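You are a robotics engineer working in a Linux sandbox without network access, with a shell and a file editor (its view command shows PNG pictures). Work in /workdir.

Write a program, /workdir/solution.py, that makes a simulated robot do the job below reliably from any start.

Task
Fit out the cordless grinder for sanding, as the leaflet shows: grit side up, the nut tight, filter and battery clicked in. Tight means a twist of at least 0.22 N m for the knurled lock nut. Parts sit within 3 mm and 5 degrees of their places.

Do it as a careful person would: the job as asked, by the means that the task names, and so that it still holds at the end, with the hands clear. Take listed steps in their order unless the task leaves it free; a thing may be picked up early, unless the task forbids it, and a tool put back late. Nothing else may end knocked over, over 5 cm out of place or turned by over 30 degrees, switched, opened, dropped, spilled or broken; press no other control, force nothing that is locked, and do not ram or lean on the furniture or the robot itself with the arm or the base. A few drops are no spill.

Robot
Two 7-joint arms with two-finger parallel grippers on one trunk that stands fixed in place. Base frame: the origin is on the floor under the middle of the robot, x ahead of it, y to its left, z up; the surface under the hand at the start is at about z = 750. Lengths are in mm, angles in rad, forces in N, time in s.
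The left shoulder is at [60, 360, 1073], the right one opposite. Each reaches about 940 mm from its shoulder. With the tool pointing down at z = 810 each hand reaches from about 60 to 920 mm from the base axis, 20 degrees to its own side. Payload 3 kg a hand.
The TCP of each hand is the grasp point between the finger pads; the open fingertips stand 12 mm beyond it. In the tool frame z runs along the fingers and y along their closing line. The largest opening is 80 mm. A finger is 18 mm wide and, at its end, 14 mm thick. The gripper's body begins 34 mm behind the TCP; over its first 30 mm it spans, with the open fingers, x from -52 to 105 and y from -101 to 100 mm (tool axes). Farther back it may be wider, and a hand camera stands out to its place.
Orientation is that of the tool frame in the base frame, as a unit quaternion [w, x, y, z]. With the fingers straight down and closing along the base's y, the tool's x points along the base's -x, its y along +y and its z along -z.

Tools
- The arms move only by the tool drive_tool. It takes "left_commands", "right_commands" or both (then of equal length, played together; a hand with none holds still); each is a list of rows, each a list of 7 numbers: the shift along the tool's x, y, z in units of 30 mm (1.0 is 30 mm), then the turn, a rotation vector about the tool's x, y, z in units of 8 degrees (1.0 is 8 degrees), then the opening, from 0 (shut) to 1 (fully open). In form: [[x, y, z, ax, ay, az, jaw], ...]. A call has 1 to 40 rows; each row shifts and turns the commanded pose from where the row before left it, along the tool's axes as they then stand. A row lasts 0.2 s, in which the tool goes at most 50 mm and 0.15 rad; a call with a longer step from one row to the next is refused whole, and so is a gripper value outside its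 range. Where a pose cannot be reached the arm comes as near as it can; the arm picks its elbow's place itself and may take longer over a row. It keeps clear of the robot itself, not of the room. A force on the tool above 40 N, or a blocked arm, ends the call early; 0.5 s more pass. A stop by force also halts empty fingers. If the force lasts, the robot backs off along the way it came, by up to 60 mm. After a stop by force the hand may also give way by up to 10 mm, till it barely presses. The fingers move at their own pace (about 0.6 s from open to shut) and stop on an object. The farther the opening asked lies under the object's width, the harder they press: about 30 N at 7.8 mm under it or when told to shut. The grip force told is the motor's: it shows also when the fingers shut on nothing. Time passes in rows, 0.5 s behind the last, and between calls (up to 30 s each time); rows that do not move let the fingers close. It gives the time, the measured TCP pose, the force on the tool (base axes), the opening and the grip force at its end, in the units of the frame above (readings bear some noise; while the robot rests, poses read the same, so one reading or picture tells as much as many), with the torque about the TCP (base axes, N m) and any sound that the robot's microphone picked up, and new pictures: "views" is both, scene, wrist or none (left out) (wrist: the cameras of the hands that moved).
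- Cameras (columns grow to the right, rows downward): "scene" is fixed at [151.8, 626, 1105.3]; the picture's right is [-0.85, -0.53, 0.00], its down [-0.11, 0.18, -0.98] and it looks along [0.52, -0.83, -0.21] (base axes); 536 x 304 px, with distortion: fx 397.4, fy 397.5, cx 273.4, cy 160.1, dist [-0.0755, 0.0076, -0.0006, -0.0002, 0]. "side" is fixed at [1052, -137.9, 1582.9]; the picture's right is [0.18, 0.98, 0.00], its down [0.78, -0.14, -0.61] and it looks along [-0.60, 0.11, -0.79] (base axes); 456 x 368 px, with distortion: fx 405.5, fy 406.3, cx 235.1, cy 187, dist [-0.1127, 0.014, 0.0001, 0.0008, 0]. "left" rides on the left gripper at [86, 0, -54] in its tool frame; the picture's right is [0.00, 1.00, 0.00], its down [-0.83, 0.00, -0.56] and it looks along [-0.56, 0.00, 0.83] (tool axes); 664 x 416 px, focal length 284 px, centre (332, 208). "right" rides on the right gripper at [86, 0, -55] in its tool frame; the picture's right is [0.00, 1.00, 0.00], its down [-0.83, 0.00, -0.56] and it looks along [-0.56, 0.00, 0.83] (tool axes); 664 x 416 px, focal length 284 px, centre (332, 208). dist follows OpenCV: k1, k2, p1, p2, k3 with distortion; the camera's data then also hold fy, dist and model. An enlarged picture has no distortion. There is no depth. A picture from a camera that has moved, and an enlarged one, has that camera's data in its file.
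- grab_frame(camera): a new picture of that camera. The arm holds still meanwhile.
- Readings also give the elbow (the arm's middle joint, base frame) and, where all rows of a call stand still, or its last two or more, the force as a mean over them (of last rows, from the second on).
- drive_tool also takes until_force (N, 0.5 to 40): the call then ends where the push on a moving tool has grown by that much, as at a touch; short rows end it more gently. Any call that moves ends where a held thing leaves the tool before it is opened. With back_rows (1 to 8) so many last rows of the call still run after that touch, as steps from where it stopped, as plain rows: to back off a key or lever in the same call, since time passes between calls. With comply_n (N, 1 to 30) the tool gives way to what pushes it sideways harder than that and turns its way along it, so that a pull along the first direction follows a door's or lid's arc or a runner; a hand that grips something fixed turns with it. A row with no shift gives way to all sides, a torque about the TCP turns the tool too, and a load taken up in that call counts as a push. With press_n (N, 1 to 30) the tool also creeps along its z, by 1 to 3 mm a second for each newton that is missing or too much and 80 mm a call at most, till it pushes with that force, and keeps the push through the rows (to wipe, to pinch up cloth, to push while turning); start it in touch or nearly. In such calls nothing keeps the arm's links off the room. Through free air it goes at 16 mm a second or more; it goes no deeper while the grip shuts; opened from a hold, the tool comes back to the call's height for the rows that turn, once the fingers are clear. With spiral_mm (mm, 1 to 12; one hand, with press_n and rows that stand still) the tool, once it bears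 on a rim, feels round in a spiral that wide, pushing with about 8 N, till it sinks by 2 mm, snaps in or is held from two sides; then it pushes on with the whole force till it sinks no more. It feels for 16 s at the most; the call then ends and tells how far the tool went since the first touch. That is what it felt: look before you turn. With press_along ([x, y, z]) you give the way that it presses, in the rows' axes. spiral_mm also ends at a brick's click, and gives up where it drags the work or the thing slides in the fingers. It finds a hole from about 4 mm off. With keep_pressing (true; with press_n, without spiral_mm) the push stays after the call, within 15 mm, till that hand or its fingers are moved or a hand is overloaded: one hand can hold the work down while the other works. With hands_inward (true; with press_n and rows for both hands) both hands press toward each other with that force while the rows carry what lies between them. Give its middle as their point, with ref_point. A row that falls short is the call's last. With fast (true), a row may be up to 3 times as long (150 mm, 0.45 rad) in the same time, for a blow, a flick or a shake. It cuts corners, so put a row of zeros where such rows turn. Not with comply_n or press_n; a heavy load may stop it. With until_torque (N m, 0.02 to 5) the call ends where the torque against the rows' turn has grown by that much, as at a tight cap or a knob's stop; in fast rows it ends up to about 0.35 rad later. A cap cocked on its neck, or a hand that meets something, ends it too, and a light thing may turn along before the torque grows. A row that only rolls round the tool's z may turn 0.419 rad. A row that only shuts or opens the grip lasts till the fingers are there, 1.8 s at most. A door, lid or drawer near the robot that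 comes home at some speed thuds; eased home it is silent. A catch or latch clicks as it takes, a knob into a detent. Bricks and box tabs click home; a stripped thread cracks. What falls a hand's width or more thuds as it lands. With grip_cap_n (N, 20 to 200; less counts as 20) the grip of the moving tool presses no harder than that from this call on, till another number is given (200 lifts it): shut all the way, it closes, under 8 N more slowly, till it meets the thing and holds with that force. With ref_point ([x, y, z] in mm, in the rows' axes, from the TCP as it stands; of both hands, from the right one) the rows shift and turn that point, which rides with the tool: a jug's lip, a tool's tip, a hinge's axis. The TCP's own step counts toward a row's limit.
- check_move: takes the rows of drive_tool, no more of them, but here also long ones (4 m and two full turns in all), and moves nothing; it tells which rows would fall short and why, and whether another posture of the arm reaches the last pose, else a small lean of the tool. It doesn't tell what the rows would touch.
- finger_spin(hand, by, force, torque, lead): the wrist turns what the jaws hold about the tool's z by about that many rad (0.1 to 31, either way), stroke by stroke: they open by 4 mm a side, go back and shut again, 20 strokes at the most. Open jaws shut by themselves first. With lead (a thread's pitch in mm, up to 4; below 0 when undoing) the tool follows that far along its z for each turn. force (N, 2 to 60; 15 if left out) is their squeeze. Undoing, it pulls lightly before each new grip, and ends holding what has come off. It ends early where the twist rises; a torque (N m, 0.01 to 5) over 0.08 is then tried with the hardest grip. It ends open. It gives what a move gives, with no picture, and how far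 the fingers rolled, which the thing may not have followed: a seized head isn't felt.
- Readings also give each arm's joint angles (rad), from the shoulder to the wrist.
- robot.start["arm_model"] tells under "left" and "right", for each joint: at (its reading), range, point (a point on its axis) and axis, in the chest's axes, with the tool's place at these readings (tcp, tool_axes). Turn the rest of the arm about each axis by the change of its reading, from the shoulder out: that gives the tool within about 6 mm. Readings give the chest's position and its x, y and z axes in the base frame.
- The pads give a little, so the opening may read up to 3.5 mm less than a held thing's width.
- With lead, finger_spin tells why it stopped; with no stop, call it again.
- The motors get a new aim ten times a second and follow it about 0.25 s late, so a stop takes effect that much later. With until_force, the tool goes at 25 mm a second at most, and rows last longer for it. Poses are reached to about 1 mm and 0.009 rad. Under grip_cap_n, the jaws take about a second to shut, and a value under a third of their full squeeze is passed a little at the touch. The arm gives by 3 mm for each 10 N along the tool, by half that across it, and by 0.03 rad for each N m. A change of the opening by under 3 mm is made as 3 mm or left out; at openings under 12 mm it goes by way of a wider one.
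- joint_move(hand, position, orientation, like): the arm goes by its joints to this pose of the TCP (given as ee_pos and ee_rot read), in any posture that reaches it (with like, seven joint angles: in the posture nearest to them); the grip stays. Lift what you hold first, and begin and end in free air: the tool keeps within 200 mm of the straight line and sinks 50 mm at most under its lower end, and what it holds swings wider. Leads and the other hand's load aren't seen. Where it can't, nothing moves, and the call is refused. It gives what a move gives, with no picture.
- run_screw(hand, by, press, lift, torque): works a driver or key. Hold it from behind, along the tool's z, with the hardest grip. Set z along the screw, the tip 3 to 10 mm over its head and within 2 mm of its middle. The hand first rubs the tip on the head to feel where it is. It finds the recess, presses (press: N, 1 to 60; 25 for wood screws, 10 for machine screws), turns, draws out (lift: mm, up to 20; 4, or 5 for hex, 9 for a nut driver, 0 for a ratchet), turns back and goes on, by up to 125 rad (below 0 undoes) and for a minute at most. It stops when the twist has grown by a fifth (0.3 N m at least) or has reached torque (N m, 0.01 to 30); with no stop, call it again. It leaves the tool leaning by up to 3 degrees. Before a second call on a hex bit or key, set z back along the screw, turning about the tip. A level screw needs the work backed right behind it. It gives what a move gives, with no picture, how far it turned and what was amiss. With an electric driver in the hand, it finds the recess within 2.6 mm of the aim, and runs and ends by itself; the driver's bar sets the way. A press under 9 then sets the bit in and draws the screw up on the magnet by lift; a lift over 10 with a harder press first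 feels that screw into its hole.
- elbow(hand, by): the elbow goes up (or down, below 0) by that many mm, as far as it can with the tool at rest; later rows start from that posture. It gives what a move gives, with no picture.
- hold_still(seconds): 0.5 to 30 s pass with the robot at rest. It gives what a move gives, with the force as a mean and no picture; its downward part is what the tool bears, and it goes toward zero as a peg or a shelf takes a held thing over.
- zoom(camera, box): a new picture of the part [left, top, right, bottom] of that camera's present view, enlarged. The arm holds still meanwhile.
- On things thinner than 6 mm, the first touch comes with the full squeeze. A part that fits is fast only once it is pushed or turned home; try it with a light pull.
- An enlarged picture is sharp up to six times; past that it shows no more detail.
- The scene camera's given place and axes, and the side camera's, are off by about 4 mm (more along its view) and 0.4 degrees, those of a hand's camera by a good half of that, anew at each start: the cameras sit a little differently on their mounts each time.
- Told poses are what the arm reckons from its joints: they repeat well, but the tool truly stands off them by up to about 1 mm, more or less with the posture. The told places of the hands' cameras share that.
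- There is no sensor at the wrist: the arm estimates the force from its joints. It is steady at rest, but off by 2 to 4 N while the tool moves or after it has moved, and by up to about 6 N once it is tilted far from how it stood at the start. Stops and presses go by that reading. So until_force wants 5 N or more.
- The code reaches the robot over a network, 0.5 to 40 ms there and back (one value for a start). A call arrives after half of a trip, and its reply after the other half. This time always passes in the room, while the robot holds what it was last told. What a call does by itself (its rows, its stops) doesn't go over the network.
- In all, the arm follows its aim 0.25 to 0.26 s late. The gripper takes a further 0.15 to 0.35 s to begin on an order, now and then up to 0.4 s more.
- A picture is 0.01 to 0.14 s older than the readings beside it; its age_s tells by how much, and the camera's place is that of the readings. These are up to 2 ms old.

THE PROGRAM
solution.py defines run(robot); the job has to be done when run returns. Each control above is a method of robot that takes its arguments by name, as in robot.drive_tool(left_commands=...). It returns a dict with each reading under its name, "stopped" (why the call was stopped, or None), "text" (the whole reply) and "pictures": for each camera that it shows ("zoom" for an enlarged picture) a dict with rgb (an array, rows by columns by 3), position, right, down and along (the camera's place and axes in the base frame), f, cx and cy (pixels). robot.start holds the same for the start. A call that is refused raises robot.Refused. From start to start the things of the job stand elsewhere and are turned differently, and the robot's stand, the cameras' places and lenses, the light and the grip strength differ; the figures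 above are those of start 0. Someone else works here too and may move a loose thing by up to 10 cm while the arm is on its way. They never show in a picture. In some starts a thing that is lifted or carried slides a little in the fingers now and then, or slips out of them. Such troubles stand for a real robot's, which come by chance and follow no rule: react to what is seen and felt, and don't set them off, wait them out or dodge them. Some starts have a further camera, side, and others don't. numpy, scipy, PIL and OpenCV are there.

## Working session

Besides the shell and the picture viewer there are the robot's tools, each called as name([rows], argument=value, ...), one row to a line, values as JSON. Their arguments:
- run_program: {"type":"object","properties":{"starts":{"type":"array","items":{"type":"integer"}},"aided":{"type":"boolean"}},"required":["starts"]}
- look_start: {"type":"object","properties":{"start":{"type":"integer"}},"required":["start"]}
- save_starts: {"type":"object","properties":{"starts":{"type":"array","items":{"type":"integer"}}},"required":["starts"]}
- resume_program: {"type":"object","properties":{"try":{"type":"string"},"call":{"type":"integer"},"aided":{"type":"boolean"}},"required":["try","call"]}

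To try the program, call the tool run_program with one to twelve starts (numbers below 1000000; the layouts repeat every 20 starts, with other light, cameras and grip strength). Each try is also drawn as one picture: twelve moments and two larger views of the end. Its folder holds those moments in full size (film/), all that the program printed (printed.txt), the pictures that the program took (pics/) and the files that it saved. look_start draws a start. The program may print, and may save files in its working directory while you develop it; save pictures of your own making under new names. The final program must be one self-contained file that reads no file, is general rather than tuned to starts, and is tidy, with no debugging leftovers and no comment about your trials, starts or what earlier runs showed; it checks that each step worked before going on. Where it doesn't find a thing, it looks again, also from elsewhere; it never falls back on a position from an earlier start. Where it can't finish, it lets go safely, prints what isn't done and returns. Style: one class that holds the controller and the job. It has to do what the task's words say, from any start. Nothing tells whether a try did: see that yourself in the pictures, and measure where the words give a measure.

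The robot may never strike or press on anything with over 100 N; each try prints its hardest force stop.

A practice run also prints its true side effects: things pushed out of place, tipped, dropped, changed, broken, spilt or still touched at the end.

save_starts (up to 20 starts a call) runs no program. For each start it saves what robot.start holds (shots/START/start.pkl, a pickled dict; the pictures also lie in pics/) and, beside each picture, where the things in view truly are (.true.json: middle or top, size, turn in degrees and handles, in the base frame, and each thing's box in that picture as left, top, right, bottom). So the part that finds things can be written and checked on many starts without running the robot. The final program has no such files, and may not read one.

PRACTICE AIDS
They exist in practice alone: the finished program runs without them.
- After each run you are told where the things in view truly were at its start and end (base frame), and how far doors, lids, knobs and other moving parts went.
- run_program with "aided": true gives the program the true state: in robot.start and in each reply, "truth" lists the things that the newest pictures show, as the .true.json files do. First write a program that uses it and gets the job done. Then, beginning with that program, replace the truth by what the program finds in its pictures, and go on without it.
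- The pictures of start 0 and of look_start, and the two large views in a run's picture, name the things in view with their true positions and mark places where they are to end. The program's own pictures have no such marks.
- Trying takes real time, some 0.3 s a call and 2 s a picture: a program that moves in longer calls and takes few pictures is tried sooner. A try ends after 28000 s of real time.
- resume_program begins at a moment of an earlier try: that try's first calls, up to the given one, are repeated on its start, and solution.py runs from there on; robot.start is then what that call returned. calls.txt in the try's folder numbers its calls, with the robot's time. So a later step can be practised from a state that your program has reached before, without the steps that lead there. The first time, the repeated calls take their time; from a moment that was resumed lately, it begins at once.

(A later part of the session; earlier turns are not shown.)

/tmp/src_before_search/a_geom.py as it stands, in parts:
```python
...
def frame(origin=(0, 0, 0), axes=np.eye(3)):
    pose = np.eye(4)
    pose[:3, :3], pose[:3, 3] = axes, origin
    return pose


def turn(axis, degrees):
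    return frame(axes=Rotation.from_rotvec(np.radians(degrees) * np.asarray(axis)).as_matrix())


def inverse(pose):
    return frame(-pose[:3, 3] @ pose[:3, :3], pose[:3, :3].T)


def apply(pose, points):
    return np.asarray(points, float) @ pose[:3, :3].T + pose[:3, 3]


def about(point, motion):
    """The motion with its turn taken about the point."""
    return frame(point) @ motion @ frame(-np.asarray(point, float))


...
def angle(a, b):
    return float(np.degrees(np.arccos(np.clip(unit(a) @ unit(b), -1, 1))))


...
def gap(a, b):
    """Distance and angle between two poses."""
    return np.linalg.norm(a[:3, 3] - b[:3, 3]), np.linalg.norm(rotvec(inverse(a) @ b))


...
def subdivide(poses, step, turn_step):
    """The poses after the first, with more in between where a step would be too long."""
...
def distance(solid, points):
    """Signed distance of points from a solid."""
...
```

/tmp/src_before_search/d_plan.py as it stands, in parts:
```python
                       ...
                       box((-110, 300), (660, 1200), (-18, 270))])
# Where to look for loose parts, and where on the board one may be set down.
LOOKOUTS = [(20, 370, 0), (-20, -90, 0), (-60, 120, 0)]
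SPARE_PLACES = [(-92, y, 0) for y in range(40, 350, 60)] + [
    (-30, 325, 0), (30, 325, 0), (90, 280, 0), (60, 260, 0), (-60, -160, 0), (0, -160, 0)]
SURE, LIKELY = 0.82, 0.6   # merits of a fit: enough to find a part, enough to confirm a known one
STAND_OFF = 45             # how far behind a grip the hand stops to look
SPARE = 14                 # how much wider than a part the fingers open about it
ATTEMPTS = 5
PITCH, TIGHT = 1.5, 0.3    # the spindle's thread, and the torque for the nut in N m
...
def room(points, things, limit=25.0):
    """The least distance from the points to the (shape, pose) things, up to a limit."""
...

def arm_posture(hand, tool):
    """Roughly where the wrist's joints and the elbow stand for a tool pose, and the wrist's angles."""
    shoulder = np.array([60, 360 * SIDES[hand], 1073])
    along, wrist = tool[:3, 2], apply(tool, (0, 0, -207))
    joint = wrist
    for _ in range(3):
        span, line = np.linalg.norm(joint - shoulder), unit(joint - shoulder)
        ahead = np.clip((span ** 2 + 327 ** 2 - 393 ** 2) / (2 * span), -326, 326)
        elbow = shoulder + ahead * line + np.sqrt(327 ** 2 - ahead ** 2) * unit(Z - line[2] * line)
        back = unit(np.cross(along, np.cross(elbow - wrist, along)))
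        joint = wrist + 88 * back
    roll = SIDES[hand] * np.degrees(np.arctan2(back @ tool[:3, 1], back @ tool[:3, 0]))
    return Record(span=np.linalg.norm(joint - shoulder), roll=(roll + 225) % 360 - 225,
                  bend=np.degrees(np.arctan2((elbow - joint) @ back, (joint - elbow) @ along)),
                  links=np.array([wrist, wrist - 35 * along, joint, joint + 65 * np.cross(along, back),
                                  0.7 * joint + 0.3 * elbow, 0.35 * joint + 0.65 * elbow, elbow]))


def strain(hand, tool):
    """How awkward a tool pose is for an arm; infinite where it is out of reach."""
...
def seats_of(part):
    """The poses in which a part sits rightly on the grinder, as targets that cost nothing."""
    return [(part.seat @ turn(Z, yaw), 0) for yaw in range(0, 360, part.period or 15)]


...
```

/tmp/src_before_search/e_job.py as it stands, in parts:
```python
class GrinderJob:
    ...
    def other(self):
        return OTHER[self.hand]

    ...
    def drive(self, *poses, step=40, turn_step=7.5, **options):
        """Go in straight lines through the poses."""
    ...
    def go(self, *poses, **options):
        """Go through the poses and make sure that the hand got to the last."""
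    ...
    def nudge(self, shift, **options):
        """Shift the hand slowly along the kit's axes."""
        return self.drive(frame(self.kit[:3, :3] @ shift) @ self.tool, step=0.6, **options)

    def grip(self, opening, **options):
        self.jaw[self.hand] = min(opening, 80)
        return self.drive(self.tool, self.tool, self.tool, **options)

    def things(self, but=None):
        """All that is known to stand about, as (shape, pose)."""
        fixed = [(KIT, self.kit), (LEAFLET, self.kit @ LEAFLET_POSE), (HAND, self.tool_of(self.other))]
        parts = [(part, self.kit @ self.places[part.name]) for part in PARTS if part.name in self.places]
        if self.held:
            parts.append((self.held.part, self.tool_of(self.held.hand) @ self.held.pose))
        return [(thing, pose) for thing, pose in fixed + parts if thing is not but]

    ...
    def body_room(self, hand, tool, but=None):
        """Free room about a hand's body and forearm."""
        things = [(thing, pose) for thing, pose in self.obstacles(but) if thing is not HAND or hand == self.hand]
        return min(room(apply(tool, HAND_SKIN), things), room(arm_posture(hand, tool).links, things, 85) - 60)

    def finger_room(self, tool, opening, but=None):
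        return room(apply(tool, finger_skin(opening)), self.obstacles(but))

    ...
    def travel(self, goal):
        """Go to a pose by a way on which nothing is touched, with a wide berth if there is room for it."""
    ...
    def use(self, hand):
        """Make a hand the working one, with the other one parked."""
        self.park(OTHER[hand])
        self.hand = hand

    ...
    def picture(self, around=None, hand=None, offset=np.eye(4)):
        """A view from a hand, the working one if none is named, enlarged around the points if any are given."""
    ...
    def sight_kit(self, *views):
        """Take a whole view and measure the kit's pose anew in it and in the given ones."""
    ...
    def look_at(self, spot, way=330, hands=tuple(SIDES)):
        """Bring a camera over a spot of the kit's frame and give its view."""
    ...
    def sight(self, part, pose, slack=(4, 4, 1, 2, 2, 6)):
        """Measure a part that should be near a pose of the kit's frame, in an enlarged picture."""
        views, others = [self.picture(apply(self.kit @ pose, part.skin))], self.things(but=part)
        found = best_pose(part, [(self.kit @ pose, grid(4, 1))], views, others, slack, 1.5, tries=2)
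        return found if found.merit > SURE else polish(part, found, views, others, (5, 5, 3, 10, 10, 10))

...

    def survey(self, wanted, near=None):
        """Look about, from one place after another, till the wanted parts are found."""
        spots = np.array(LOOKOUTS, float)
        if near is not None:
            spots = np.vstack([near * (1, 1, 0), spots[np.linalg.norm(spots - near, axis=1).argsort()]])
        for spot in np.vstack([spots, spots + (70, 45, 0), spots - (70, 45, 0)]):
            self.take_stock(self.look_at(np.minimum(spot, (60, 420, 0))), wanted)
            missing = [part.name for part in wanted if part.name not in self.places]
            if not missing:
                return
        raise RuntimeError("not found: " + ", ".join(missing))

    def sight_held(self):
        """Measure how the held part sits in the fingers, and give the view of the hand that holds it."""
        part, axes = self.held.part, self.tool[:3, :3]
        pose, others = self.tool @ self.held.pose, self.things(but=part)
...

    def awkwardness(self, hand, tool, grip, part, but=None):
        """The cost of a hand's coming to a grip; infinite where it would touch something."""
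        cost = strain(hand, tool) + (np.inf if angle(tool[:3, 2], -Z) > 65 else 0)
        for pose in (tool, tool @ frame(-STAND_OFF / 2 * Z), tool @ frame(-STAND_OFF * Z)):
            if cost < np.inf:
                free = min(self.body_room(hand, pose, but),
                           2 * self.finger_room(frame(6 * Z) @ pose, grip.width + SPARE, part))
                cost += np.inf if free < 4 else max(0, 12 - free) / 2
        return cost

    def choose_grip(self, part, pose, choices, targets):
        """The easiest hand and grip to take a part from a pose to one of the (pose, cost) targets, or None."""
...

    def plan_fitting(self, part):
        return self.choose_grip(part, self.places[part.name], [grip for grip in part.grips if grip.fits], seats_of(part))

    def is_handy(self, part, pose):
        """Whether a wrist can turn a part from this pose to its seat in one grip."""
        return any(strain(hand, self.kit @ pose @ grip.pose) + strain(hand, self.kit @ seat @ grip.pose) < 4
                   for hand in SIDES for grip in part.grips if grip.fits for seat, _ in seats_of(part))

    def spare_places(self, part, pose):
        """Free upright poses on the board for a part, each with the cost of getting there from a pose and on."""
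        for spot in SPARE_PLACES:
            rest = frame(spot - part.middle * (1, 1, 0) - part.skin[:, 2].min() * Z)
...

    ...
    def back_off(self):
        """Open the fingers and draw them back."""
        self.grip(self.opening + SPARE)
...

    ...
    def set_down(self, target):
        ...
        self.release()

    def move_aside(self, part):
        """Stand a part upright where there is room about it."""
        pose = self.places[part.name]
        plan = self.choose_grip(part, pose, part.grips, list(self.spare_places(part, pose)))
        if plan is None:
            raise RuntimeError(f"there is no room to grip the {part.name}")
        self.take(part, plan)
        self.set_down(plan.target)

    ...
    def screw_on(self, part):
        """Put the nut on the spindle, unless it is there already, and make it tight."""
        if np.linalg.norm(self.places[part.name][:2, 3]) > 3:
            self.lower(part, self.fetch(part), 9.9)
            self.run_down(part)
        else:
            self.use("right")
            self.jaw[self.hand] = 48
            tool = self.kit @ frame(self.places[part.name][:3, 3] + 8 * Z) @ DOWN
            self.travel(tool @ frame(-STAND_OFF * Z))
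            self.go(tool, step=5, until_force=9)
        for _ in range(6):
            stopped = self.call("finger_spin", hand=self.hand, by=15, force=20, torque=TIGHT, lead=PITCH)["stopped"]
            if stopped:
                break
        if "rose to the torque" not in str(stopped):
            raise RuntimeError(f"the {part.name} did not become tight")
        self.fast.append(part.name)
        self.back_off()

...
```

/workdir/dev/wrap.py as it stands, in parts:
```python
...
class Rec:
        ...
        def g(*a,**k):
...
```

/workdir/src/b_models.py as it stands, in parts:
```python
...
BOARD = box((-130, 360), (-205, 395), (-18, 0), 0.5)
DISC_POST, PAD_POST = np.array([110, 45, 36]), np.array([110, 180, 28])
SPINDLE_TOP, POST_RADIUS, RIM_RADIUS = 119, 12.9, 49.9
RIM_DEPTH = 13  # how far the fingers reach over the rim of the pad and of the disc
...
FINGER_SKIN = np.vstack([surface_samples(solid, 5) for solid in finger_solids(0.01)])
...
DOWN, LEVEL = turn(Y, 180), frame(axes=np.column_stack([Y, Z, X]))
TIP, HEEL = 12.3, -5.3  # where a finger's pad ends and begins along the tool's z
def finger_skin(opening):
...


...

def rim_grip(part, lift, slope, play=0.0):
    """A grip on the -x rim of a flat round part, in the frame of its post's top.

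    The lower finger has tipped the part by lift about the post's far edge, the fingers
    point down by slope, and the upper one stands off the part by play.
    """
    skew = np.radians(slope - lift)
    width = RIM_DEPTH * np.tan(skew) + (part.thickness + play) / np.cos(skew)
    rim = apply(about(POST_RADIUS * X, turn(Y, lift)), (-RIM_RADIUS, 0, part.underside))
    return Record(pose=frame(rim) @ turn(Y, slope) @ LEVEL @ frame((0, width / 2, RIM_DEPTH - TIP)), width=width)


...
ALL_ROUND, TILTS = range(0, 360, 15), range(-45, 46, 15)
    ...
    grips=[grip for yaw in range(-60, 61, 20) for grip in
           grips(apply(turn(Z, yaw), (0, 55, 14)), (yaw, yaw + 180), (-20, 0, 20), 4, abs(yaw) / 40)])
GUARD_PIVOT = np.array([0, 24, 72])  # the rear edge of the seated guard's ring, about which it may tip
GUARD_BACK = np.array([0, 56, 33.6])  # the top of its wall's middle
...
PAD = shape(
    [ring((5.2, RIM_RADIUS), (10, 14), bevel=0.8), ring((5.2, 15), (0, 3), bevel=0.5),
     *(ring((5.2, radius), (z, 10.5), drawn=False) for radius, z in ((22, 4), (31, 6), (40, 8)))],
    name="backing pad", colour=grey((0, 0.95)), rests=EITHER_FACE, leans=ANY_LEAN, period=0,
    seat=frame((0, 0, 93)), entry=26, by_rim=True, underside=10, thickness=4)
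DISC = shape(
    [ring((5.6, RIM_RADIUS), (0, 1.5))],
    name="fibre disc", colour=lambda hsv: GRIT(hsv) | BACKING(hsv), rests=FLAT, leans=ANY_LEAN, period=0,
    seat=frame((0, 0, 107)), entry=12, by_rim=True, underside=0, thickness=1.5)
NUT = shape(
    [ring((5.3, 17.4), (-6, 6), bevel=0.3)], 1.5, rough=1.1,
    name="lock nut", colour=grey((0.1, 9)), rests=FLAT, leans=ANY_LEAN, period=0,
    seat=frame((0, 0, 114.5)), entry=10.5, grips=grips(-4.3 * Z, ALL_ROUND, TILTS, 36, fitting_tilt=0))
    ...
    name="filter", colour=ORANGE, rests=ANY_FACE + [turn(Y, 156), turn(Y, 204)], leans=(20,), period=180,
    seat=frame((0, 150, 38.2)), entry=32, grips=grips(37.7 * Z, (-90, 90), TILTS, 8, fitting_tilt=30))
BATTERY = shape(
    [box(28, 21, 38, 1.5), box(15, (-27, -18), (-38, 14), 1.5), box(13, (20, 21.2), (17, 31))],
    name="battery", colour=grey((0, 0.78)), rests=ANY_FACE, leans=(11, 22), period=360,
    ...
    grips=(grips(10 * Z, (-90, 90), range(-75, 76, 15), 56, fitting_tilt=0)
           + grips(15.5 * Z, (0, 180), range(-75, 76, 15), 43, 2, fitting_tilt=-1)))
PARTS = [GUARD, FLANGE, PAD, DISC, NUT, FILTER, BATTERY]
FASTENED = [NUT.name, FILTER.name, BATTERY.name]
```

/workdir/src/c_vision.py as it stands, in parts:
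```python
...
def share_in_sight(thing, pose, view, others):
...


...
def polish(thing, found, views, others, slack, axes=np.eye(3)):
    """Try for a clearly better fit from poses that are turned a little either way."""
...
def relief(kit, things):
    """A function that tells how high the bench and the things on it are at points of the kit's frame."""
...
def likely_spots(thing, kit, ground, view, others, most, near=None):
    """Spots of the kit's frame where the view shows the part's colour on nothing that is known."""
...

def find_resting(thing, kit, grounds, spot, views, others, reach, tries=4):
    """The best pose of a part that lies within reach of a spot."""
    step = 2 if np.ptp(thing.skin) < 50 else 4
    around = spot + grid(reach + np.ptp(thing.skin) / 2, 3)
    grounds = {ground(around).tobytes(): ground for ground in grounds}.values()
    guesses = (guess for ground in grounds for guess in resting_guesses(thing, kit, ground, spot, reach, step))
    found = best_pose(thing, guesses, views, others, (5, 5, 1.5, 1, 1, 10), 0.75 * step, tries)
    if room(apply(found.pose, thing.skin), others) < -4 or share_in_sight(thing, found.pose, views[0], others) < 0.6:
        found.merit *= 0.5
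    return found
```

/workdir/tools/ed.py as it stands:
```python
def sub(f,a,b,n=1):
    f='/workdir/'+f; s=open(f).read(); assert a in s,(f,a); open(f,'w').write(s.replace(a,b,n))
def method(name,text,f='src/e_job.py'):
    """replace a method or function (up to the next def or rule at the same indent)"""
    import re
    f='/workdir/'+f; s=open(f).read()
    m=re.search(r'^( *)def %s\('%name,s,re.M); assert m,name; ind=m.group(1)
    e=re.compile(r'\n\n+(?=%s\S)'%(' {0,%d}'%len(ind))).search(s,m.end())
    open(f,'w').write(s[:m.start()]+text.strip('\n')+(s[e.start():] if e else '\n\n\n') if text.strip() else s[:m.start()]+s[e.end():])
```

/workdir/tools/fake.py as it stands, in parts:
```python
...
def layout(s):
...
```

```bash
cd /workdir && sleep 420; cat /tmp/o2.txt; cat tools/fake.py tools/t_find.py dev/m_all.py dev/m_drop.py
```

```text
5 pad 25  | [41, 78, 13] [0.64, 0.52, 0.64] -> m0.64 s0.64 e6.5 t27 vis1.00 21s
8 pad 23  | [17, 52, 19] [0.79, 0.51, 0.79] -> m0.87 s0.87 e1.9 t23 vis0.99 19s
11 pad 0  | [37, 76, 73] [0.91, 0.48, 0.5] -> m0.87 s0.87 e4.7 t1 vis1.00 16s
12disc 15  | [15, 30, 48] [0.91, 0.91, 0.76] -> m0.98 s0.98 e1.1 t15 vis1.00 13s
12lter 3  | [3, 33, 38] [0.81, 0.46, 0.64] -> m0.95 s0.95 e1.3 t3 vis0.88 7s
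14lter 90  | [25, 29, 49] [0.93, 0.32, 0.46] -> m0.98 s0.98 e2.0 t90 vis0.58 16s
15 pad 21  | [11, 48, 24] [0.86, 0.69, 0.86] -> m0.70 s0.70 e3.8 t24 vis0.99 22s
15lter 163  | [11, 36, 24] [0.68, 0.46, 0.68] -> m0.54 s0.63 e51.3 t156 vis0.96 17s
16 pad 39  | [40, 4, 81] [0.84, 0.84, 0.49] -> m0.93 s0.93 e1.5 t39 vis1.00 21s
16disc 38  | [12, 24, 49] [0.92, 0.92, 0.61] -> m0.97 s0.97 e2.0 t38 vis1.00 13s
16lter 21  | [3, 44, 39] [0.94, 0.6, 0.79] -> m0.94 s0.94 e0.9 t21 vis0.92 14s
17 pad 46  | [48, 61, 63] [0.56, 0.58, 0.53] -> m0.53 s0.53 e21.2 t99 vis0.96 24s
18disc 150  | [27, 16, 62] [0.96, 0.96, 0.85] -> m0.96 s0.96 e0.9 t150 vis0.80 14s
19disc 0  | [11, 32, 40] [0.91, 0.91, 0.91] -> m0.94 s0.94 e1.4 t0 vis0.87 13s
22disc 149  | [6, 33, 36] [0.73, 0.73, 0.73] -> m0.71 s0.71 e6.1 t146 vis0.99 12s
22lter 156  | [18, 20, 30] [0.92, 0.92, 0.61] -> m0.89 s0.89 e0.6 t158 vis0.92 16s
exec(open('/workdir/tools/core.py').read())
def layout(s):
    T={}
    for k in (s,s+20): T.update(truth(k))
    b=np.array(T['red fibre disc']['centre'])-(110,45,37) if 'red fibre disc' in T else np.array(T['cordless grinder']['centre'])-(-1,109,65)
    class R: start={'pictures':{},'left_ee_pos':[400,380,1150],'right_ee_pos':[400,-380,1150],'left_ee_rot':[0,0,1,0],'right_ee_rot':[0,0,1,0],'left_opening':80,'right_opening':80}
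    j=GrinderJob(R); j.kit=frame((*b[:2],768))
    c=lambda n:np.array(T[TN[n]]['centre'])-j.kit[:3,3]
    j.places={'guard':GUARD.seat,'flange':FLANGE.seat,PAD.name:frame(PAD_POST),DISC.name:frame(DISC_POST),'lock nut':frame(c('lock nut')),'filter':frame((105,-105,0)),
      'battery':frame(c('battery'))@(turn(X,90) if T[TN['battery']]['tilt']>45 else np.eye(4))}
    return j
exec(open('/workdir/tools/core.py').read())
for s in map(int,sys.argv[1:]):
    P,cams,kit=run_setup(glob.glob(f'/workdir/runs/00[89]_start{s}')[0])
    W=[pview(q,cams) for q in P if not q.zoom][4:]; T=truth(s); o=''
    for part,i,n in((BATTERY,0,5),(GUARD,0,9),(NUT,2,30)):
        c=apply(inverse(kit),T[TN[part.name]]['centre']); t=time.time()
        F=[find_resting(part,kit,sp,[W[i]],fixed(kit),24) for sp in likely_spots(part,kit,W[i],fixed(kit),n)]
        d=np.array([np.linalg.norm(apply(inverse(kit)@f.pose,part.middle)-c) for f in F]); m=np.array([f.merit for f in F])
        k=np.argmax(m*(d>20)); o+=' | %s %.2f e%.0f / %.2f %s %.0fs'%(part.name[:4],(m*(d<20)).max(),d[np.argmax(m*(d<20))],m[k],apply(inverse(kit)@F[k].pose,part.middle)[:2].round(),time.time()-t)
    print(s,o,flush=True)
def main(rb):
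    traced(rb).run()
def main(rb):
    j=traced(rb); j.set_up(); j.survey([BATTERY, GUARD, FLANGE, FILTER, NUT])
    for p,s in ((GUARD,j.fit_guard),(FLANGE,j.slide_on)): j.install(p,s); j.fitted.append(p.name)
    if int(np.sum(rb.start['pictures']['scene']['rgb']))%3==0: j.install(PAD,j.lay_on); j.fitted.append(PAD.name); j.park(j.hand)
    chaos(rb,j,{p.name:1 for p in PARTS})
    for p,s in ((PAD,j.lay_on),(DISC,j.lay_on),(FILTER,j.click_in)):
        if p.name in j.fitted: continue
        try: s(p); j.fitted.append(p.name); j.park(j.hand); continue
        except RuntimeError as e: rb.say('ERR',e)
        near=apply(inverse(j.kit),j.tool[:3,3]); j.recover()
        for d in ((0,0,0),(0,0,0),(-40,90,0),(-40,-90,0)):
            j.look_at(np.minimum(near*(1,1,0)+d,(60,420,0)))
            c=np.array(rb.truth[TN[p.name]]['centre']); near=apply(inverse(j.kit),c); j.picture(c+55*np.r_[np.eye(3),-np.eye(3)])
        rb.say('LIES',p.name,near,rb.truth[TN[p.name]].get('tilt'))
        if p is PAD and np.linalg.norm(near-(110,45,36))<110: break
```

```bash
cd /workdir && grep -l "no longer where" runs/*/log.txt runs/*/printed.txt 2>/dev/null | head; cat tools/lg.sh; ls runs/031_start4 runs/031_start4/film; cat runs/031_start4/printed.txt | head -40
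```

```text
runs/031_start1/log.txt
runs/032_start16/log.txt
runs/031_start1/printed.txt
runs/032_start16/printed.txt
#!/bin/bash
# lg.sh run [from-pattern]
sed -e 's/\([^] ]\)  */\1 /g; s/\[ /[/g; s/ \]/]/g; s/ -> $//; s/\]  */] /g' /workdir/runs/$1/log.txt | cut -c1-${W:-210}
runs/031_start4:
calls.txt
film
film.png
log.txt
pics
printed.txt
rec.pkl
solution.py
states.pkl

runs/031_start4/film:
00_0s.png
01_24s.png
02_46s.png
03_66s.png
04_85s.png
05_130s.png
06_158s.png
07_205s.png
08_244s.png
09_287s.png
10_395s.png
11_452s.png
Fitting the lock nut: there is no room to grip the lock nut.
Fitting the lock nut: there is no room to grip the lock nut.
Fitting the lock nut: there is no room to grip the lock nut.
Fitting the lock nut: there is no room to grip the lock nut.
Fitting the lock nut: there is no room to grip the lock nut.
Stopped: the lock nut could not be fitted. Not fitted: lock nut, filter, battery
```

```bash
cd /workdir && W=170 tools/lg.sh 031_start1 | grep -n -B1 -A12 "no longer" | head -50; W=170 tools/lg.sh 032_start16 | grep -A9 " take.*no longer" | head -14
```

```text
177-[205] is_fitted fibre disc -> False
178:[205] lay_on fibre disc !! the fibre disc is no longer where it was
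179-[205] plan_rim fibre disc -> {right <[584.8 -219.7 902.8] [33.4 150.7 70.]> <[0. 0. 107.] [0. 0. 105.]>}
180:[205] take_by_rim fibre disc {right <[584.8 -219.7 902.8] [33.4 150.7 70.]> <[0. 0. 107.] [0. 0. 105.]>} !! the fibre disc is no longer where it was
181-[205] travel <[569.6 -252.2 913.1] [33.4 150.7 70.]> -> 2 calls j [0.1 0.2 -0. 2.4 1.5 0.7 -0.8] e [189. -351. 1373.]
182-[207] sight_kit -> moved [0.6 1.5 1.39] kit <[604.7 -180.1 768.5] [-0.1 0.1 0.1]> s0.79 n391
183-[208] sight fibre disc <[-1.7 0.2 110.8] [0.7 -0.6 2.4]> -> <[-3.3 -3. 110.8] [-0. -1.1 2.2]> m0.60 n189
184-[209] recover
185-[209] back_off
186-[211] survey [fibre disc] [-34.26 -71.76 144.55] -> (5s)
187-[211] look_at [-34.26 -71.76 0.] -> view
188-[211] travel <[547.6 -251.9 1007.6] [-0. -161. -0.]> -> 2 calls j [0.2 0.1 0. 2.1 0.1 1.3 0.2] e [175. -338. 1378.]
189-[213] sight_kit -> moved [-0.47 -1.46 -3.18] kit <[604.9 -181.1 765.7] [0. -0. 0.]> s0.80 n578
190-[214] take_stock view [fibre disc]
191-[214] sight fibre disc <[-1.7 0.2 110.8] [0.7 -0.6 2.4]> -> <[-1.2 -0.4 109.] [0.1 -0.2 1.8]> m0.92 n168
192-[215] sight filter <[105.2 -105.4 -0.1] [-0.1 -0.2 0.]> -> <[104.9 -106.1 0.5] [-0.6 0.1 0.]> m0.96 n271
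[59] take flange {hand=right grip={pose=<[-0. -0. 9.] [-23.5 178.5 0.]> width=30 cost=0.00 fits=True} target=<[0. 0. 88.5] [0. 0. 0.]>} !! the flange is no longer where i
[59] travel <[400. 390. 1150.] [0. 180. 0.]> -> 2 calls j [0.2 -0.7 -0.3 2.5 -0.2 1.3 0.1] e [-81. 416. 1362.] (4s)
[61] travel <[566.3 -171. 826.5] [23.4 -178.3 -0.1]> -> 2 calls j [0.3 0.4 0. 2.3 0. 0.5 0.1] e [245. -293. 1333.] (5s)
[63] sight_kit -> moved [0.83 -1.72 -0.29] kit <[654.7 -131.2 767.6] [-0.1 0. -0.2]> s0.84 n215
[64] sight flange <[-87.6 -41.9 4.5] [-0. 0. 0.1]> -> <[-84.3 -45.6 4.4] [-0.1 0. 0.1]> m0.02 n130
[65] recover
[65] back_off
[67] survey [flange] [-88.91 -41.67 59.21] -> (12s)
[67] look_at [-88.91 -41.67 0.] -> view
[67] travel <[542.8 -172.6 1006.6] [-0. -161. -0.]> -> 2 calls j [0.3 0.2 0. 2. 0.1 1.3 0.3] e [185. -317. 1372.]
```

View /workdir/runs/031_start4/film.png

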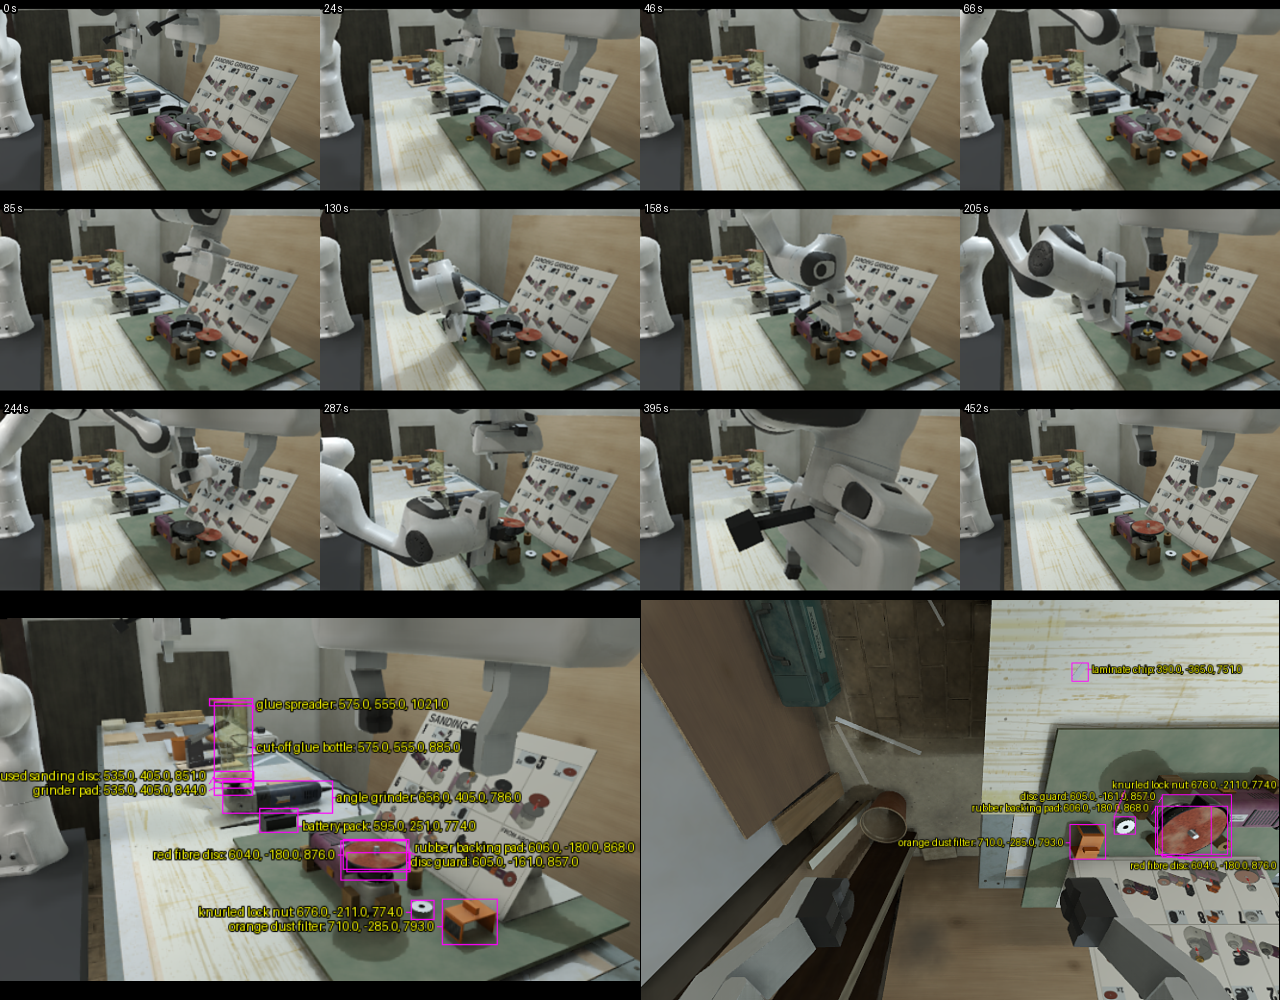

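```bash
cd /workdir && cat > /tmp/e.py <<'EOF'
exec(open('/workdir/tools/ed.py').read())
method('search','''
    def search(self, part, view, near):
        """Search a view for a part, confirm it in an enlarged picture and note its place.

        A part that was lost near some point may also lie on other parts.
        """
        others, spots = self.things(but=part), 3 if part.period or part.by_rim else 10
        supports = [others[:2]] if near is None else [others[:2] + others[3:], others[:2]]
        grounds = [relief(self.kit, things) for things in supports]
        likely = likely_spots(part, self.kit, grounds[0], view, others, 3 * spots, near)
        for first in range(0, len(likely), spots):
            rough = [find_resting(part, self.kit, grounds, spot, [view], others, 40 if part.by_rim else 24, 40 // spots)
                     for spot in likely[first:first + spots]]
            for guess in sorted(rough, key=lambda found: -found.merit)[:3]:
                if guess.merit > 0.5:
                    close = [self.picture(apply(guess.pose, part.skin))]
                    spot = apply(inverse(self.kit) @ guess.pose, part.middle)
                    found = find_resting(part, self.kit, grounds, spot, close, others, 16, 12)
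                    found = polish(part, found, close, others, (5, 5, 3, 10, 10, 10))
                    if found.merit > SURE:
                        self.places[part.name] = inverse(self.kit) @ found.pose
                        return
''')
method('take_stock','''
    def take_stock(self, view, lost):
        """Check the loose parts that a view should show, and search it for those that are lost."""
        for part in PARTS:
            pose = self.places.get(part.name)
            if (pose is not None and part.name not in self.fitted
                    and share_in_sight(part, self.kit @ pose, view, self.things(but=part)) > 0.8):
                found = self.sight(part, pose)
                self.places[part.name] = inverse(self.kit) @ found.pose
                if found.merit < LIKELY:
                    lost[part.name] = self.places.pop(part.name)[:3, 3]
        for part in sorted(PARTS, key=lambda part: -len(part.skin)):
            if part.name in lost and part.name not in self.places:
                self.search(part, view, lost[part.name])
''')
method('survey','''
    def survey(self, wanted, near=None):
        """Look about, from one place after another, till the wanted parts and any that have gone are found."""
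        spots, lost = np.array(LOOKOUTS, float), {part.name: near for part in wanted}
        if near is not None:
            close = near * (1, 1, 0) + np.array([(0, 0, 0), (-40, 90, 0), (-40, -90, 0)])
            spots = np.vstack([close, spots[np.linalg.norm(spots - near, axis=1).argsort()]])
        for spot in np.vstack([spots, spots + (70, 45, 0), spots - (70, 45, 0)]):
            self.take_stock(self.look_at(np.minimum(spot, (60, 420, 0))), lost)
            if all(name in self.places for name in lost):
                break
        missing = [part.name for part in wanted if part.name not in self.places]
        if missing:
            raise RuntimeError("not found: " + ", ".join(missing))
''')
sub('src/c_vision.py','reach, tries=4):','reach, tries):')
EOF
python3 /tmp/e.py; cat > /tmp/t.py <<'EOF'
exec(open('/workdir/tools/fake.py').read())
print([(p.name,len(p.skin)) for p in PARTS])
for s in range(20):
    j=layout(s); n=j.places['lock nut']; o='%d kit %s nut %s'%(s,j.kit[:2,3].round(),n[:2,3].round())
    def ok():
        t=time.time()
        if j.plan_fitting(NUT): return 'fit'
        p=j.choose_grip(NUT,n,NUT.grips,list(j.spare_places(NUT,n)))
        return ('aside%.0f'%angle(p.grip.pose[:3,2],-Z) if p else '-')+'(%.0fs)'%(time.time()-t)
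    j.places[PAD.name]=PAD.seat; j.places[DISC.name]=DISC.seat
    r=ok(); o+=' late '+r
    if r[0]=='-':
        f=j.places.pop('filter'); o+=' nofilter '+ok(); j.places['filter']=f
        j.places[PAD.name]=frame(PAD_POST); j.places[DISC.name]=frame(DISC_POST); del j.places['guard'],j.places['flange']; o+=' early '+ok()
    print(o,flush=True)
EOF
python3 /tmp/t.py
```

```text
[('guard', 812), ('flange', 96), ('backing pad', 1374), ('fibre disc', 550), ('lock nut', 133), ('filter', 532), ('battery', 780)]
0 kit [ 605. -180.] nut [  37. -139.] late fit
1 kit [ 605. -180.] nut [ 87. -43.] late aside15(21s)
2 kit [605. -30.] nut [  25. -106.] late fit
3 kit [655.  20.] nut [  33. -108.] late fit
4 kit [ 605. -180.] nut [ 71. -31.] late -(23s) nofilter aside30(22s) early -(19s)
5 kit [655. -80.] nut [ 27. -95.] late aside15(13s)
6 kit [ 605. -180.] nut [ 71. -45.] late aside15(23s)
7 kit [ 605. -180.] nut [113. -48.] late -(19s) nofilter fit early -(18s)
8 kit [605. -30.] nut [-34. -69.] late aside30(18s)
9 kit [605. -80.] nut [ 31. -78.] late -(17s) nofilter aside30(17s) early fit
10 kit [ 655. -130.] nut [-35. -97.] late aside15(16s)
11 kit [ 605. -130.] nut [   5. -120.] late fit
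12 kit [ 605. -180.] nut [ 35. -72.] late -(20s) nofilter aside30(20s) early aside15(20s)
13 kit [605. -80.] nut [ 15. -82.] late aside45(17s)
14 kit [ 605. -130.] nut [ 28. -70.] late -(20s) nofilter aside30(19s) early aside15(17s)
15 kit [ 655. -130.] nut [   5. -120.] late fit
16 kit [ 655. -130.] nut [-14. -86.] late aside30(23s)
17 kit [ 605. -180.] nut [  23. -100.] late aside15(22s)
18 kit [655.  20.] nut [-23. -84.] late aside30(19s)
19 kit [605. -80.] nut [-20. -86.] late aside15(21s)
```

```bash
cd /workdir && cat > /tmp/e.py <<'EOF'
exec(open('/workdir/tools/ed.py').read())
M='src/b_models.py'
method('rim_grip','''
def girdle(points, yaws, width, reach=8):
    """Grips from all round a closing line, for turning a part over; the fingertips reach beyond a point."""
    return [Record(pose=frame(point) @ turn(Z, yaw) @ turn(Y, a) @ frame((reach - TIP) * Z), width=width, cost=8,
                   fits=False) for point, yaw, a in itertools.product(points, yaws, ALL_ROUND)]


def rim_grip(part, lift, slope, play=0.0, depth=RIM_DEPTH):
    """A grip on the -x rim of a flat round part, in the frame of its post's top.

    The lower finger has tipped the part by lift about the post's far edge, the fingers
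    point down by slope, and the upper one stands off the part by play.
    """
    skew = np.radians(slope - lift)
    width = depth * np.tan(skew) + (part.thickness + play) / np.cos(skew)
    rim = apply(about(POST_RADIUS * X, turn(Y, lift)), (-RIM_RADIUS, 0, part.underside))
    return Record(pose=frame(rim) @ turn(Y, slope) @ LEVEL @ frame((0, width / 2, depth - TIP)), width=width)
''',M)
sub(M,'''(-20, 0, 20), 4, abs(yaw) / 40)])''','''(-20, 0, 20), 4, abs(yaw) / 40)]
    + girdle([(0, 0, 2)], (-90, 90), 48, 4))''')
sub(M,'''entry=32, grips=grips(37.7 * Z, (-90, 90), TILTS, 8, fitting_tilt=30))''','''entry=32,
    grips=(grips(37.7 * Z, (-90, 90), TILTS, 8, fitting_tilt=30) + girdle([(0, 0, 22)], (-90, 90), 64)
           + girdle([(-27, 0, 31), (27, 0, 31)], (0, 180), 44)))''')
sub(M,'''43, 2, fitting_tilt=-1)))''','''43, 2, fitting_tilt=-1)
           + girdle([-18 * Z, 0 * Z, 18 * Z], (-90, 90), 56) + girdle([(0, -3, -18), (0, -3, 0)], (0, 180), 48)))''')
P='src/d_plan.py'
sub(P,'ATTEMPTS = 5','ATTEMPTS = 8')
sub(P,'''SURE, LIKELY =''','''EDGE_PLACES = [(-108, y, 0) for y in range(-140, 350, 40)] + [(x, -183, 0) for x in range(-70, 120, 30)]
SURE, LIKELY =''')
sub(P,'''# Where to look for loose parts, and where on the board one may be set down.''','''# Where to look for loose parts, where on the board one may be set down, and where a flat one juts over its edge.''')
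sub(P,'''def arm_posture(''','''def drag_ends(start, radius, goals, things):
    """Where a round part can be slid to in a straight line, so that it has less far to go to a goal; best first."""
    def squeeze(begin, ends):
        line = np.linspace(begin, ends, 40)
        free = [distance(solid, apply(inverse(pose), line))
                for thing, pose in things for solid in thing.solids if solid is not BOARD]
        return np.maximum(radius - np.min(free, axis=(0, 1)), 0)

    def remaining(point):
        return (np.linalg.norm(goals - point, axis=1) + 10 * squeeze(point, goals)).min()

    ends = np.vstack([goals, [start + way * turn(Z, a)[:3, 0] for a in ALL_ROUND for way in (25, 50, 80, 120)]])
    ends = ends[(squeeze(start, ends) <= squeeze(start, start) + 1)
                & (np.abs(ends - BOARD.centre) < BOARD.half - 20)[:, :2].all(1)]
    gains = remaining(start) - np.array([remaining(end) + np.linalg.norm(end - start) / 2 for end in ends])
    return [ends[i] for i in np.argsort(-gains) if gains[i] > 8]


def arm_posture(''')
method('awkwardness','''
    def awkwardness(self, hand, tool, grip, part, but=None):
        """The cost of a hand's coming to a grip; infinite where it would touch something."""
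        cost = strain(hand, tool) if part.by_rim or tool[2, 2] < -0.42 else np.inf
        for pose in (tool, tool @ frame(-STAND_OFF / 2 * Z), tool @ frame(-STAND_OFF * Z)):
            if cost < np.inf:
                free = 2 * self.finger_room(frame(6 * Z) @ pose, grip.width + SPARE, part)
                free = free if free < 4 else min(free, self.body_room(hand, pose, but))
                cost += np.inf if free < 4 else max(0, 12 - free) / 2
        return cost if cost == np.inf or self.finger_room(tool, grip.width + SPARE, part) > -1 else np.inf
''')
method('choose_grip','''
    def choose_grip(self, part, choices, targets):
        """The easiest hand and grip to take a part to one of the (pose, cost) targets, or None."""
        pose = self.places[part.name]
        picks = [(grip.cost + strain(hand, self.kit @ pose @ grip.pose), hand, grip)
                 for hand in SIDES for grip in choices]
        targets = sorted(((target, cost + gap(pose, target)[1] / 120) for target, cost in targets), key=lambda t: t[1])
        plan, least = None, np.inf
        for bound, hand, grip in sorted(picks, key=lambda pick: pick[0]):
            if not targets or bound + targets[0][1] >= least:
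                break
            if room(apply(grip.pose, finger_skin(grip.width + 6)), [(part, np.eye(4))]) < 0:
                continue
            taking = grip.cost + self.awkwardness(hand, self.kit @ pose @ grip.pose, grip, part) + (hand != self.hand)
            for target, cost in targets:
                if taking + cost >= least - 0.5:
                    break
                cost += taking + self.awkwardness(hand, self.kit @ target @ grip.pose, grip, part, but=part)
                if cost < least:
                    plan, least = Record(hand=hand, grip=grip, target=target), cost
        return plan
''')
method('plan_fitting','''
    def plan_fitting(self, part):
        return self.choose_grip(part, [grip for grip in part.grips if grip.fits], seats_of(part))
''')
method('is_handy','''
    def is_handy(self, part, pose):
        """Whether a wrist can turn a part from this pose to its seat in one grip."""
        return any(strain(hand, self.kit @ seat @ grip.pose) < 3 for hand in SIDES for grip in part.grips
                   if grip.fits and strain(hand, self.kit @ pose @ grip.pose) < 3 for seat, _ in seats_of(part))
''')
method('spare_places','''
    def spare_places(self, part, pose, shunned=None):
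        """Free resting poses on the board, away from a shunned point, each with the cost of getting there and on.

        A part that cannot be stood up is best laid down with its top toward the robot.
        """
        spots = [spot for spot in np.array(SPARE_PLACES)
                 if room(apply(self.kit, [spot + 45 * Z]), self.things(but=part), 45) > 44
                 and (shunned is None or np.linalg.norm(spot - shunned) > NEIGHBOURLY + 40)]
        for spot, rest, yaw in itertools.product(spots, [turn(Y, 45)] if part.by_rim else part.rests, range(0, 360, 30)):
            place = turn(Z, yaw) @ rest @ frame(-part.middle)
            place = frame(spot - apply(place, part.skin)[:, 2].min() * Z) @ place
            if place[2, 2] > -0.1 and max(gap(pose, place)) > 20:
                onward = 40 + 10 * place[0, 2] if place[2, 2] < 0.99 else 0 if self.is_handy(part, place) else 20
                yield place, gap(pose, place)[0] / 100 + onward
''')
method('take','''
    def approach(self, part, plan):
        """Bring the open hand before a planned grip, measure the part from there and give its pose."""
        self.use(plan.hand)
        self.jaw[self.hand] = 80
        for _ in range(3):
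            before = self.kit @ self.places[part.name]
            self.travel(before @ plan.grip.pose @ frame(-STAND_OFF * Z))
            self.sight_kit()
            found = self.sight(part, self.places[part.name])
            if found.merit < LIKELY:
                raise RuntimeError(f"the {part.name} is no longer where it was")
            self.places[part.name] = inverse(self.kit) @ found.pose
            if max(gap(before, found.pose)) < 4:
                break
        return found.pose

    def straddle(self, part, tool, opening):
        """Push the fingers forward round a part."""
        self.grip(opening)
        self.drive(tool @ frame(-25 * Z), tool, step=5, until_force=9)
        if gap(self.tool, tool)[0] > 2.5:
            raise RuntimeError(f"the fingers met something on their way to the {part.name}")

    def take(self, part, plan):
        """Grip a part as planned and lift it."""
        self.straddle(part, self.approach(part, plan) @ plan.grip.pose, plan.grip.width + SPARE)
        self.grip(0)
        if not max(0.7, plan.grip.width - 6) < self.opening < plan.grip.width + 6:
            raise RuntimeError(f"the fingers did not get hold of the {part.name}")
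        pose = inverse(self.tool) @ self.kit @ self.places.pop(part.name)
        self.held = Record(part=part, hand=self.hand, pose=pose, width=self.opening)
        self.go(frame(25 * Z) @ self.tool, step=5, until_force=15)
        self.sight_held()
''')
method('move_aside','''
    def move_aside(self, part, shunned=None):
        """Put a part down where there is room about it, upright if possible; tell whether it could be gripped."""
        plan = not part.by_rim and self.choose_grip(
            part, part.grips, self.spare_places(part, self.places[part.name], shunned))
        if plan:
            self.take(part, plan)
            self.set_down(plan.target)
        return bool(plan)

    def plan_drag(self, part):
        """A way to slide a part under the shut fingertips: into the open, or a flat one to the board's edge."""
        place = self.places[part.name]
        start, top = apply(place, part.middle) * (1, 1, 0), relief(np.eye(4), [(part, place)])
        points = [start] + [start + 32 * turn(Z, a)[:3, 0] for a in range(0, 360, 60) if part.by_rim]
        touches = []
        for hand, point, yaw, tilt in itertools.product(SIDES, points, range(0, 360, 20), (0, -25, -45)):
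            tool = frame(point) @ grips(0 * Z, [yaw], [tilt], 0)[0].pose
            tips = apply(tool, FINGER_SKIN)
            tool = frame((top(tips) - tips[:, 2]).max() * Z) @ tool
            grip = Record(pose=inverse(place) @ frame(8 * Z) @ tool, width=-SPARE)
            cost = self.awkwardness(hand, self.kit @ tool, grip, part) - tilt / 20 + 3 * (point is not start)
            touches += [Record(hand=hand, grip=grip, tool=tool, cost=cost)] * int(cost < np.inf)
        radius = np.linalg.norm((apply(place, part.skin) - start)[:, :2], axis=1).max() + 3
        others = [(thing, inverse(self.kit) @ pose) for thing, pose in self.things(but=part)]
        ends = drag_ends(start, radius, np.array(EDGE_PLACES if part.by_rim else SPARE_PLACES), others)
        for end, plan in itertools.product(ends, sorted(touches, key=lambda touch: touch.cost)[:60]):
            way = self.kit @ subdivide([plan.tool, frame(end - start) @ plan.tool], 15, 1)[::-1]
            if all(strain(plan.hand, tool) < 6 and self.finger_room(frame(6 * Z) @ tool, 0, part) > 2
                   and self.body_room(plan.hand, tool, part) > 4 for tool in way):
                return Record(shift=end - start, **vars(plan))
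        return None

    def drag(self, part):
        """Slide a part to where it is easier to grip; tell whether there was a way to."""
        plan = self.plan_drag(part)
        if plan:
            tool = self.approach(part, plan) @ plan.grip.pose
            self.straddle(part, tool, 0)
            self.nudge(-20 * Z, until_force=6)
            self.drive(frame(self.kit[:3, :3] @ plan.shift) @ self.tool, step=5,
                       press_n=8, press_along=(-self.tool[2, :3]).tolist())
            self.places[part.name] = frame(plan.shift) @ self.places[part.name]
            self.go(frame(15 * Z) @ self.tool, step=5)
            self.back_off()
            self.survey([part], self.places[part.name][:3, 3])
        return bool(plan)

    def make_room(self, part):
        """Do one thing toward getting a grip on a part: move it, slide it, or move its nearest neighbour."""
        spot = self.places[part.name][:3, 3]
        ways = {name: np.linalg.norm(place[:3, 3] - spot) for name, place in self.places.items()}
        neighbours = sorted((other for other in PARTS if 0 < ways.get(other.name, 0) < NEIGHBOURLY
                             and other.name not in self.fitted), key=lambda other: ways[other.name])
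        if not (self.move_aside(part) or self.drag(part) or any(self.move_aside(n, spot) for n in neighbours)):
            raise RuntimeError(f"there is no room to grip the {part.name}")
''')
sub(P,'ATTEMPTS = 8','NEIGHBOURLY = 190          # how near a loose part may be in the way of a grip on another\nATTEMPTS = 8')
sub('src/e_job.py','''        for _ in range(3):
            plan = self.plan_fitting(part)
            if plan:
                self.take(part, plan)
                return plan.target
            self.move_aside(part)''','''        for _ in range(6):
            plan = self.plan_fitting(part)
            if plan:
                self.take(part, plan)
                return plan.target
            self.make_room(part)''')
EOF
python3 /tmp/e.py; cat > /tmp/t.py <<'EOF'
exec(open('/workdir/tools/fake.py').read())
print([sum(room(apply(g.pose, finger_skin(g.width + 6)), [(p, np.eye(4))]) < 0 for g in p.grips) for p in PARTS if not p.by_rim],[len(p.grips) for p in PARTS if not p.by_rim])
for s in map(int,sys.argv[1:]):
    j=layout(s); n=j.places['lock nut']; o='%d kit %s nut %s'%(s,j.kit[:2,3].round(),n[:2,3].round())
    def ok():
        t=time.time()
        if j.plan_fitting(NUT): return 'fit'
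        p=j.choose_grip(NUT,NUT.grips,j.spare_places(NUT,n))
        return ('aside%.0f %s'%(angle(p.grip.pose[:3,2],-Z),p.target[:2,3]) if p else '-')+'(%.0fs)'%(time.time()-t)
    j.places[PAD.name]=PAD.seat; j.places[DISC.name]=DISC.seat
    r=ok(); o+=' late '+r
    t=time.time(); p=j.plan_drag(NUT); o+=' drag '+(str((p.hand,p.shift,p.tool[:3,2],p.tool[:3,0],round(p.cost,1))) if p else '-')+'(%.0fs)'%(time.time()-t)
    print(o,flush=True)
EOF
python3 /tmp/t.py 1 4 6 7 9 12 13 14 16
```

```text
[np.int64(24), np.int64(0), np.int64(0), np.int64(0), np.int64(0)] [90, 168, 168, 158, 284]
1 kit [ 605. -180.] nut [ 87. -43.] late aside15 [   0.06 -159.9 ](1s) drag -(1s)
4 kit [ 605. -180.] nut [ 71. -31.] late -(1s) drag -(1s)
6 kit [ 605. -180.] nut [ 71. -45.] late aside15 [   0.1  -159.94](2s) drag -(1s)
7 kit [ 605. -180.] nut [113. -48.] late -(1s) drag ('right', array([ 0., 25.,  0.]), array([-0.,  0., -1.]), array([ 0.77, -0.64, -0.  ]), np.float64(1.6))(1s)
9 kit [605. -80.] nut [ 31. -78.] late -(2s) drag ('right', array([-31.  , -81.88,   0.  ]), array([ 0.21,  0.37, -0.91]), array([-0.45, -0.78, -0.42]), np.float64(4.7))(1s)
12 kit [ 605. -180.] nut [ 35. -72.] late -(1s) drag ('right', array([-35.  , -87.88,   0.  ]), array([ 0.21,  0.37, -0.91]), array([-0.45, -0.78, -0.42]), np.float64(7.6))(1s)
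13 kit [605. -80.] nut [ 15. -82.] late aside30 [   0.   -159.88](2s) drag ('right', array([-15.  , -77.88,   0.  ]), array([ 0.07,  0.42, -0.91]), array([-0.16, -0.89, -0.42]), np.float64(5.1))(1s)
14 kit [ 605. -130.] nut [ 28. -70.] late -(1s) drag ('right', array([-88.  , -89.88,   0.  ]), array([-0.21,  0.37, -0.91]), array([ 0.45, -0.78, -0.42]), np.float64(7.9))(1s)
16 kit [ 655. -130.] nut [-14. -86.] late aside30 [ -60.   -159.88](2s) drag ('right', array([ 14.  , -73.88,   0.  ]), array([ 0.07,  0.42, -0.91]), array([-0.16, -0.89, -0.42]), np.float64(1.8))(1s)
```

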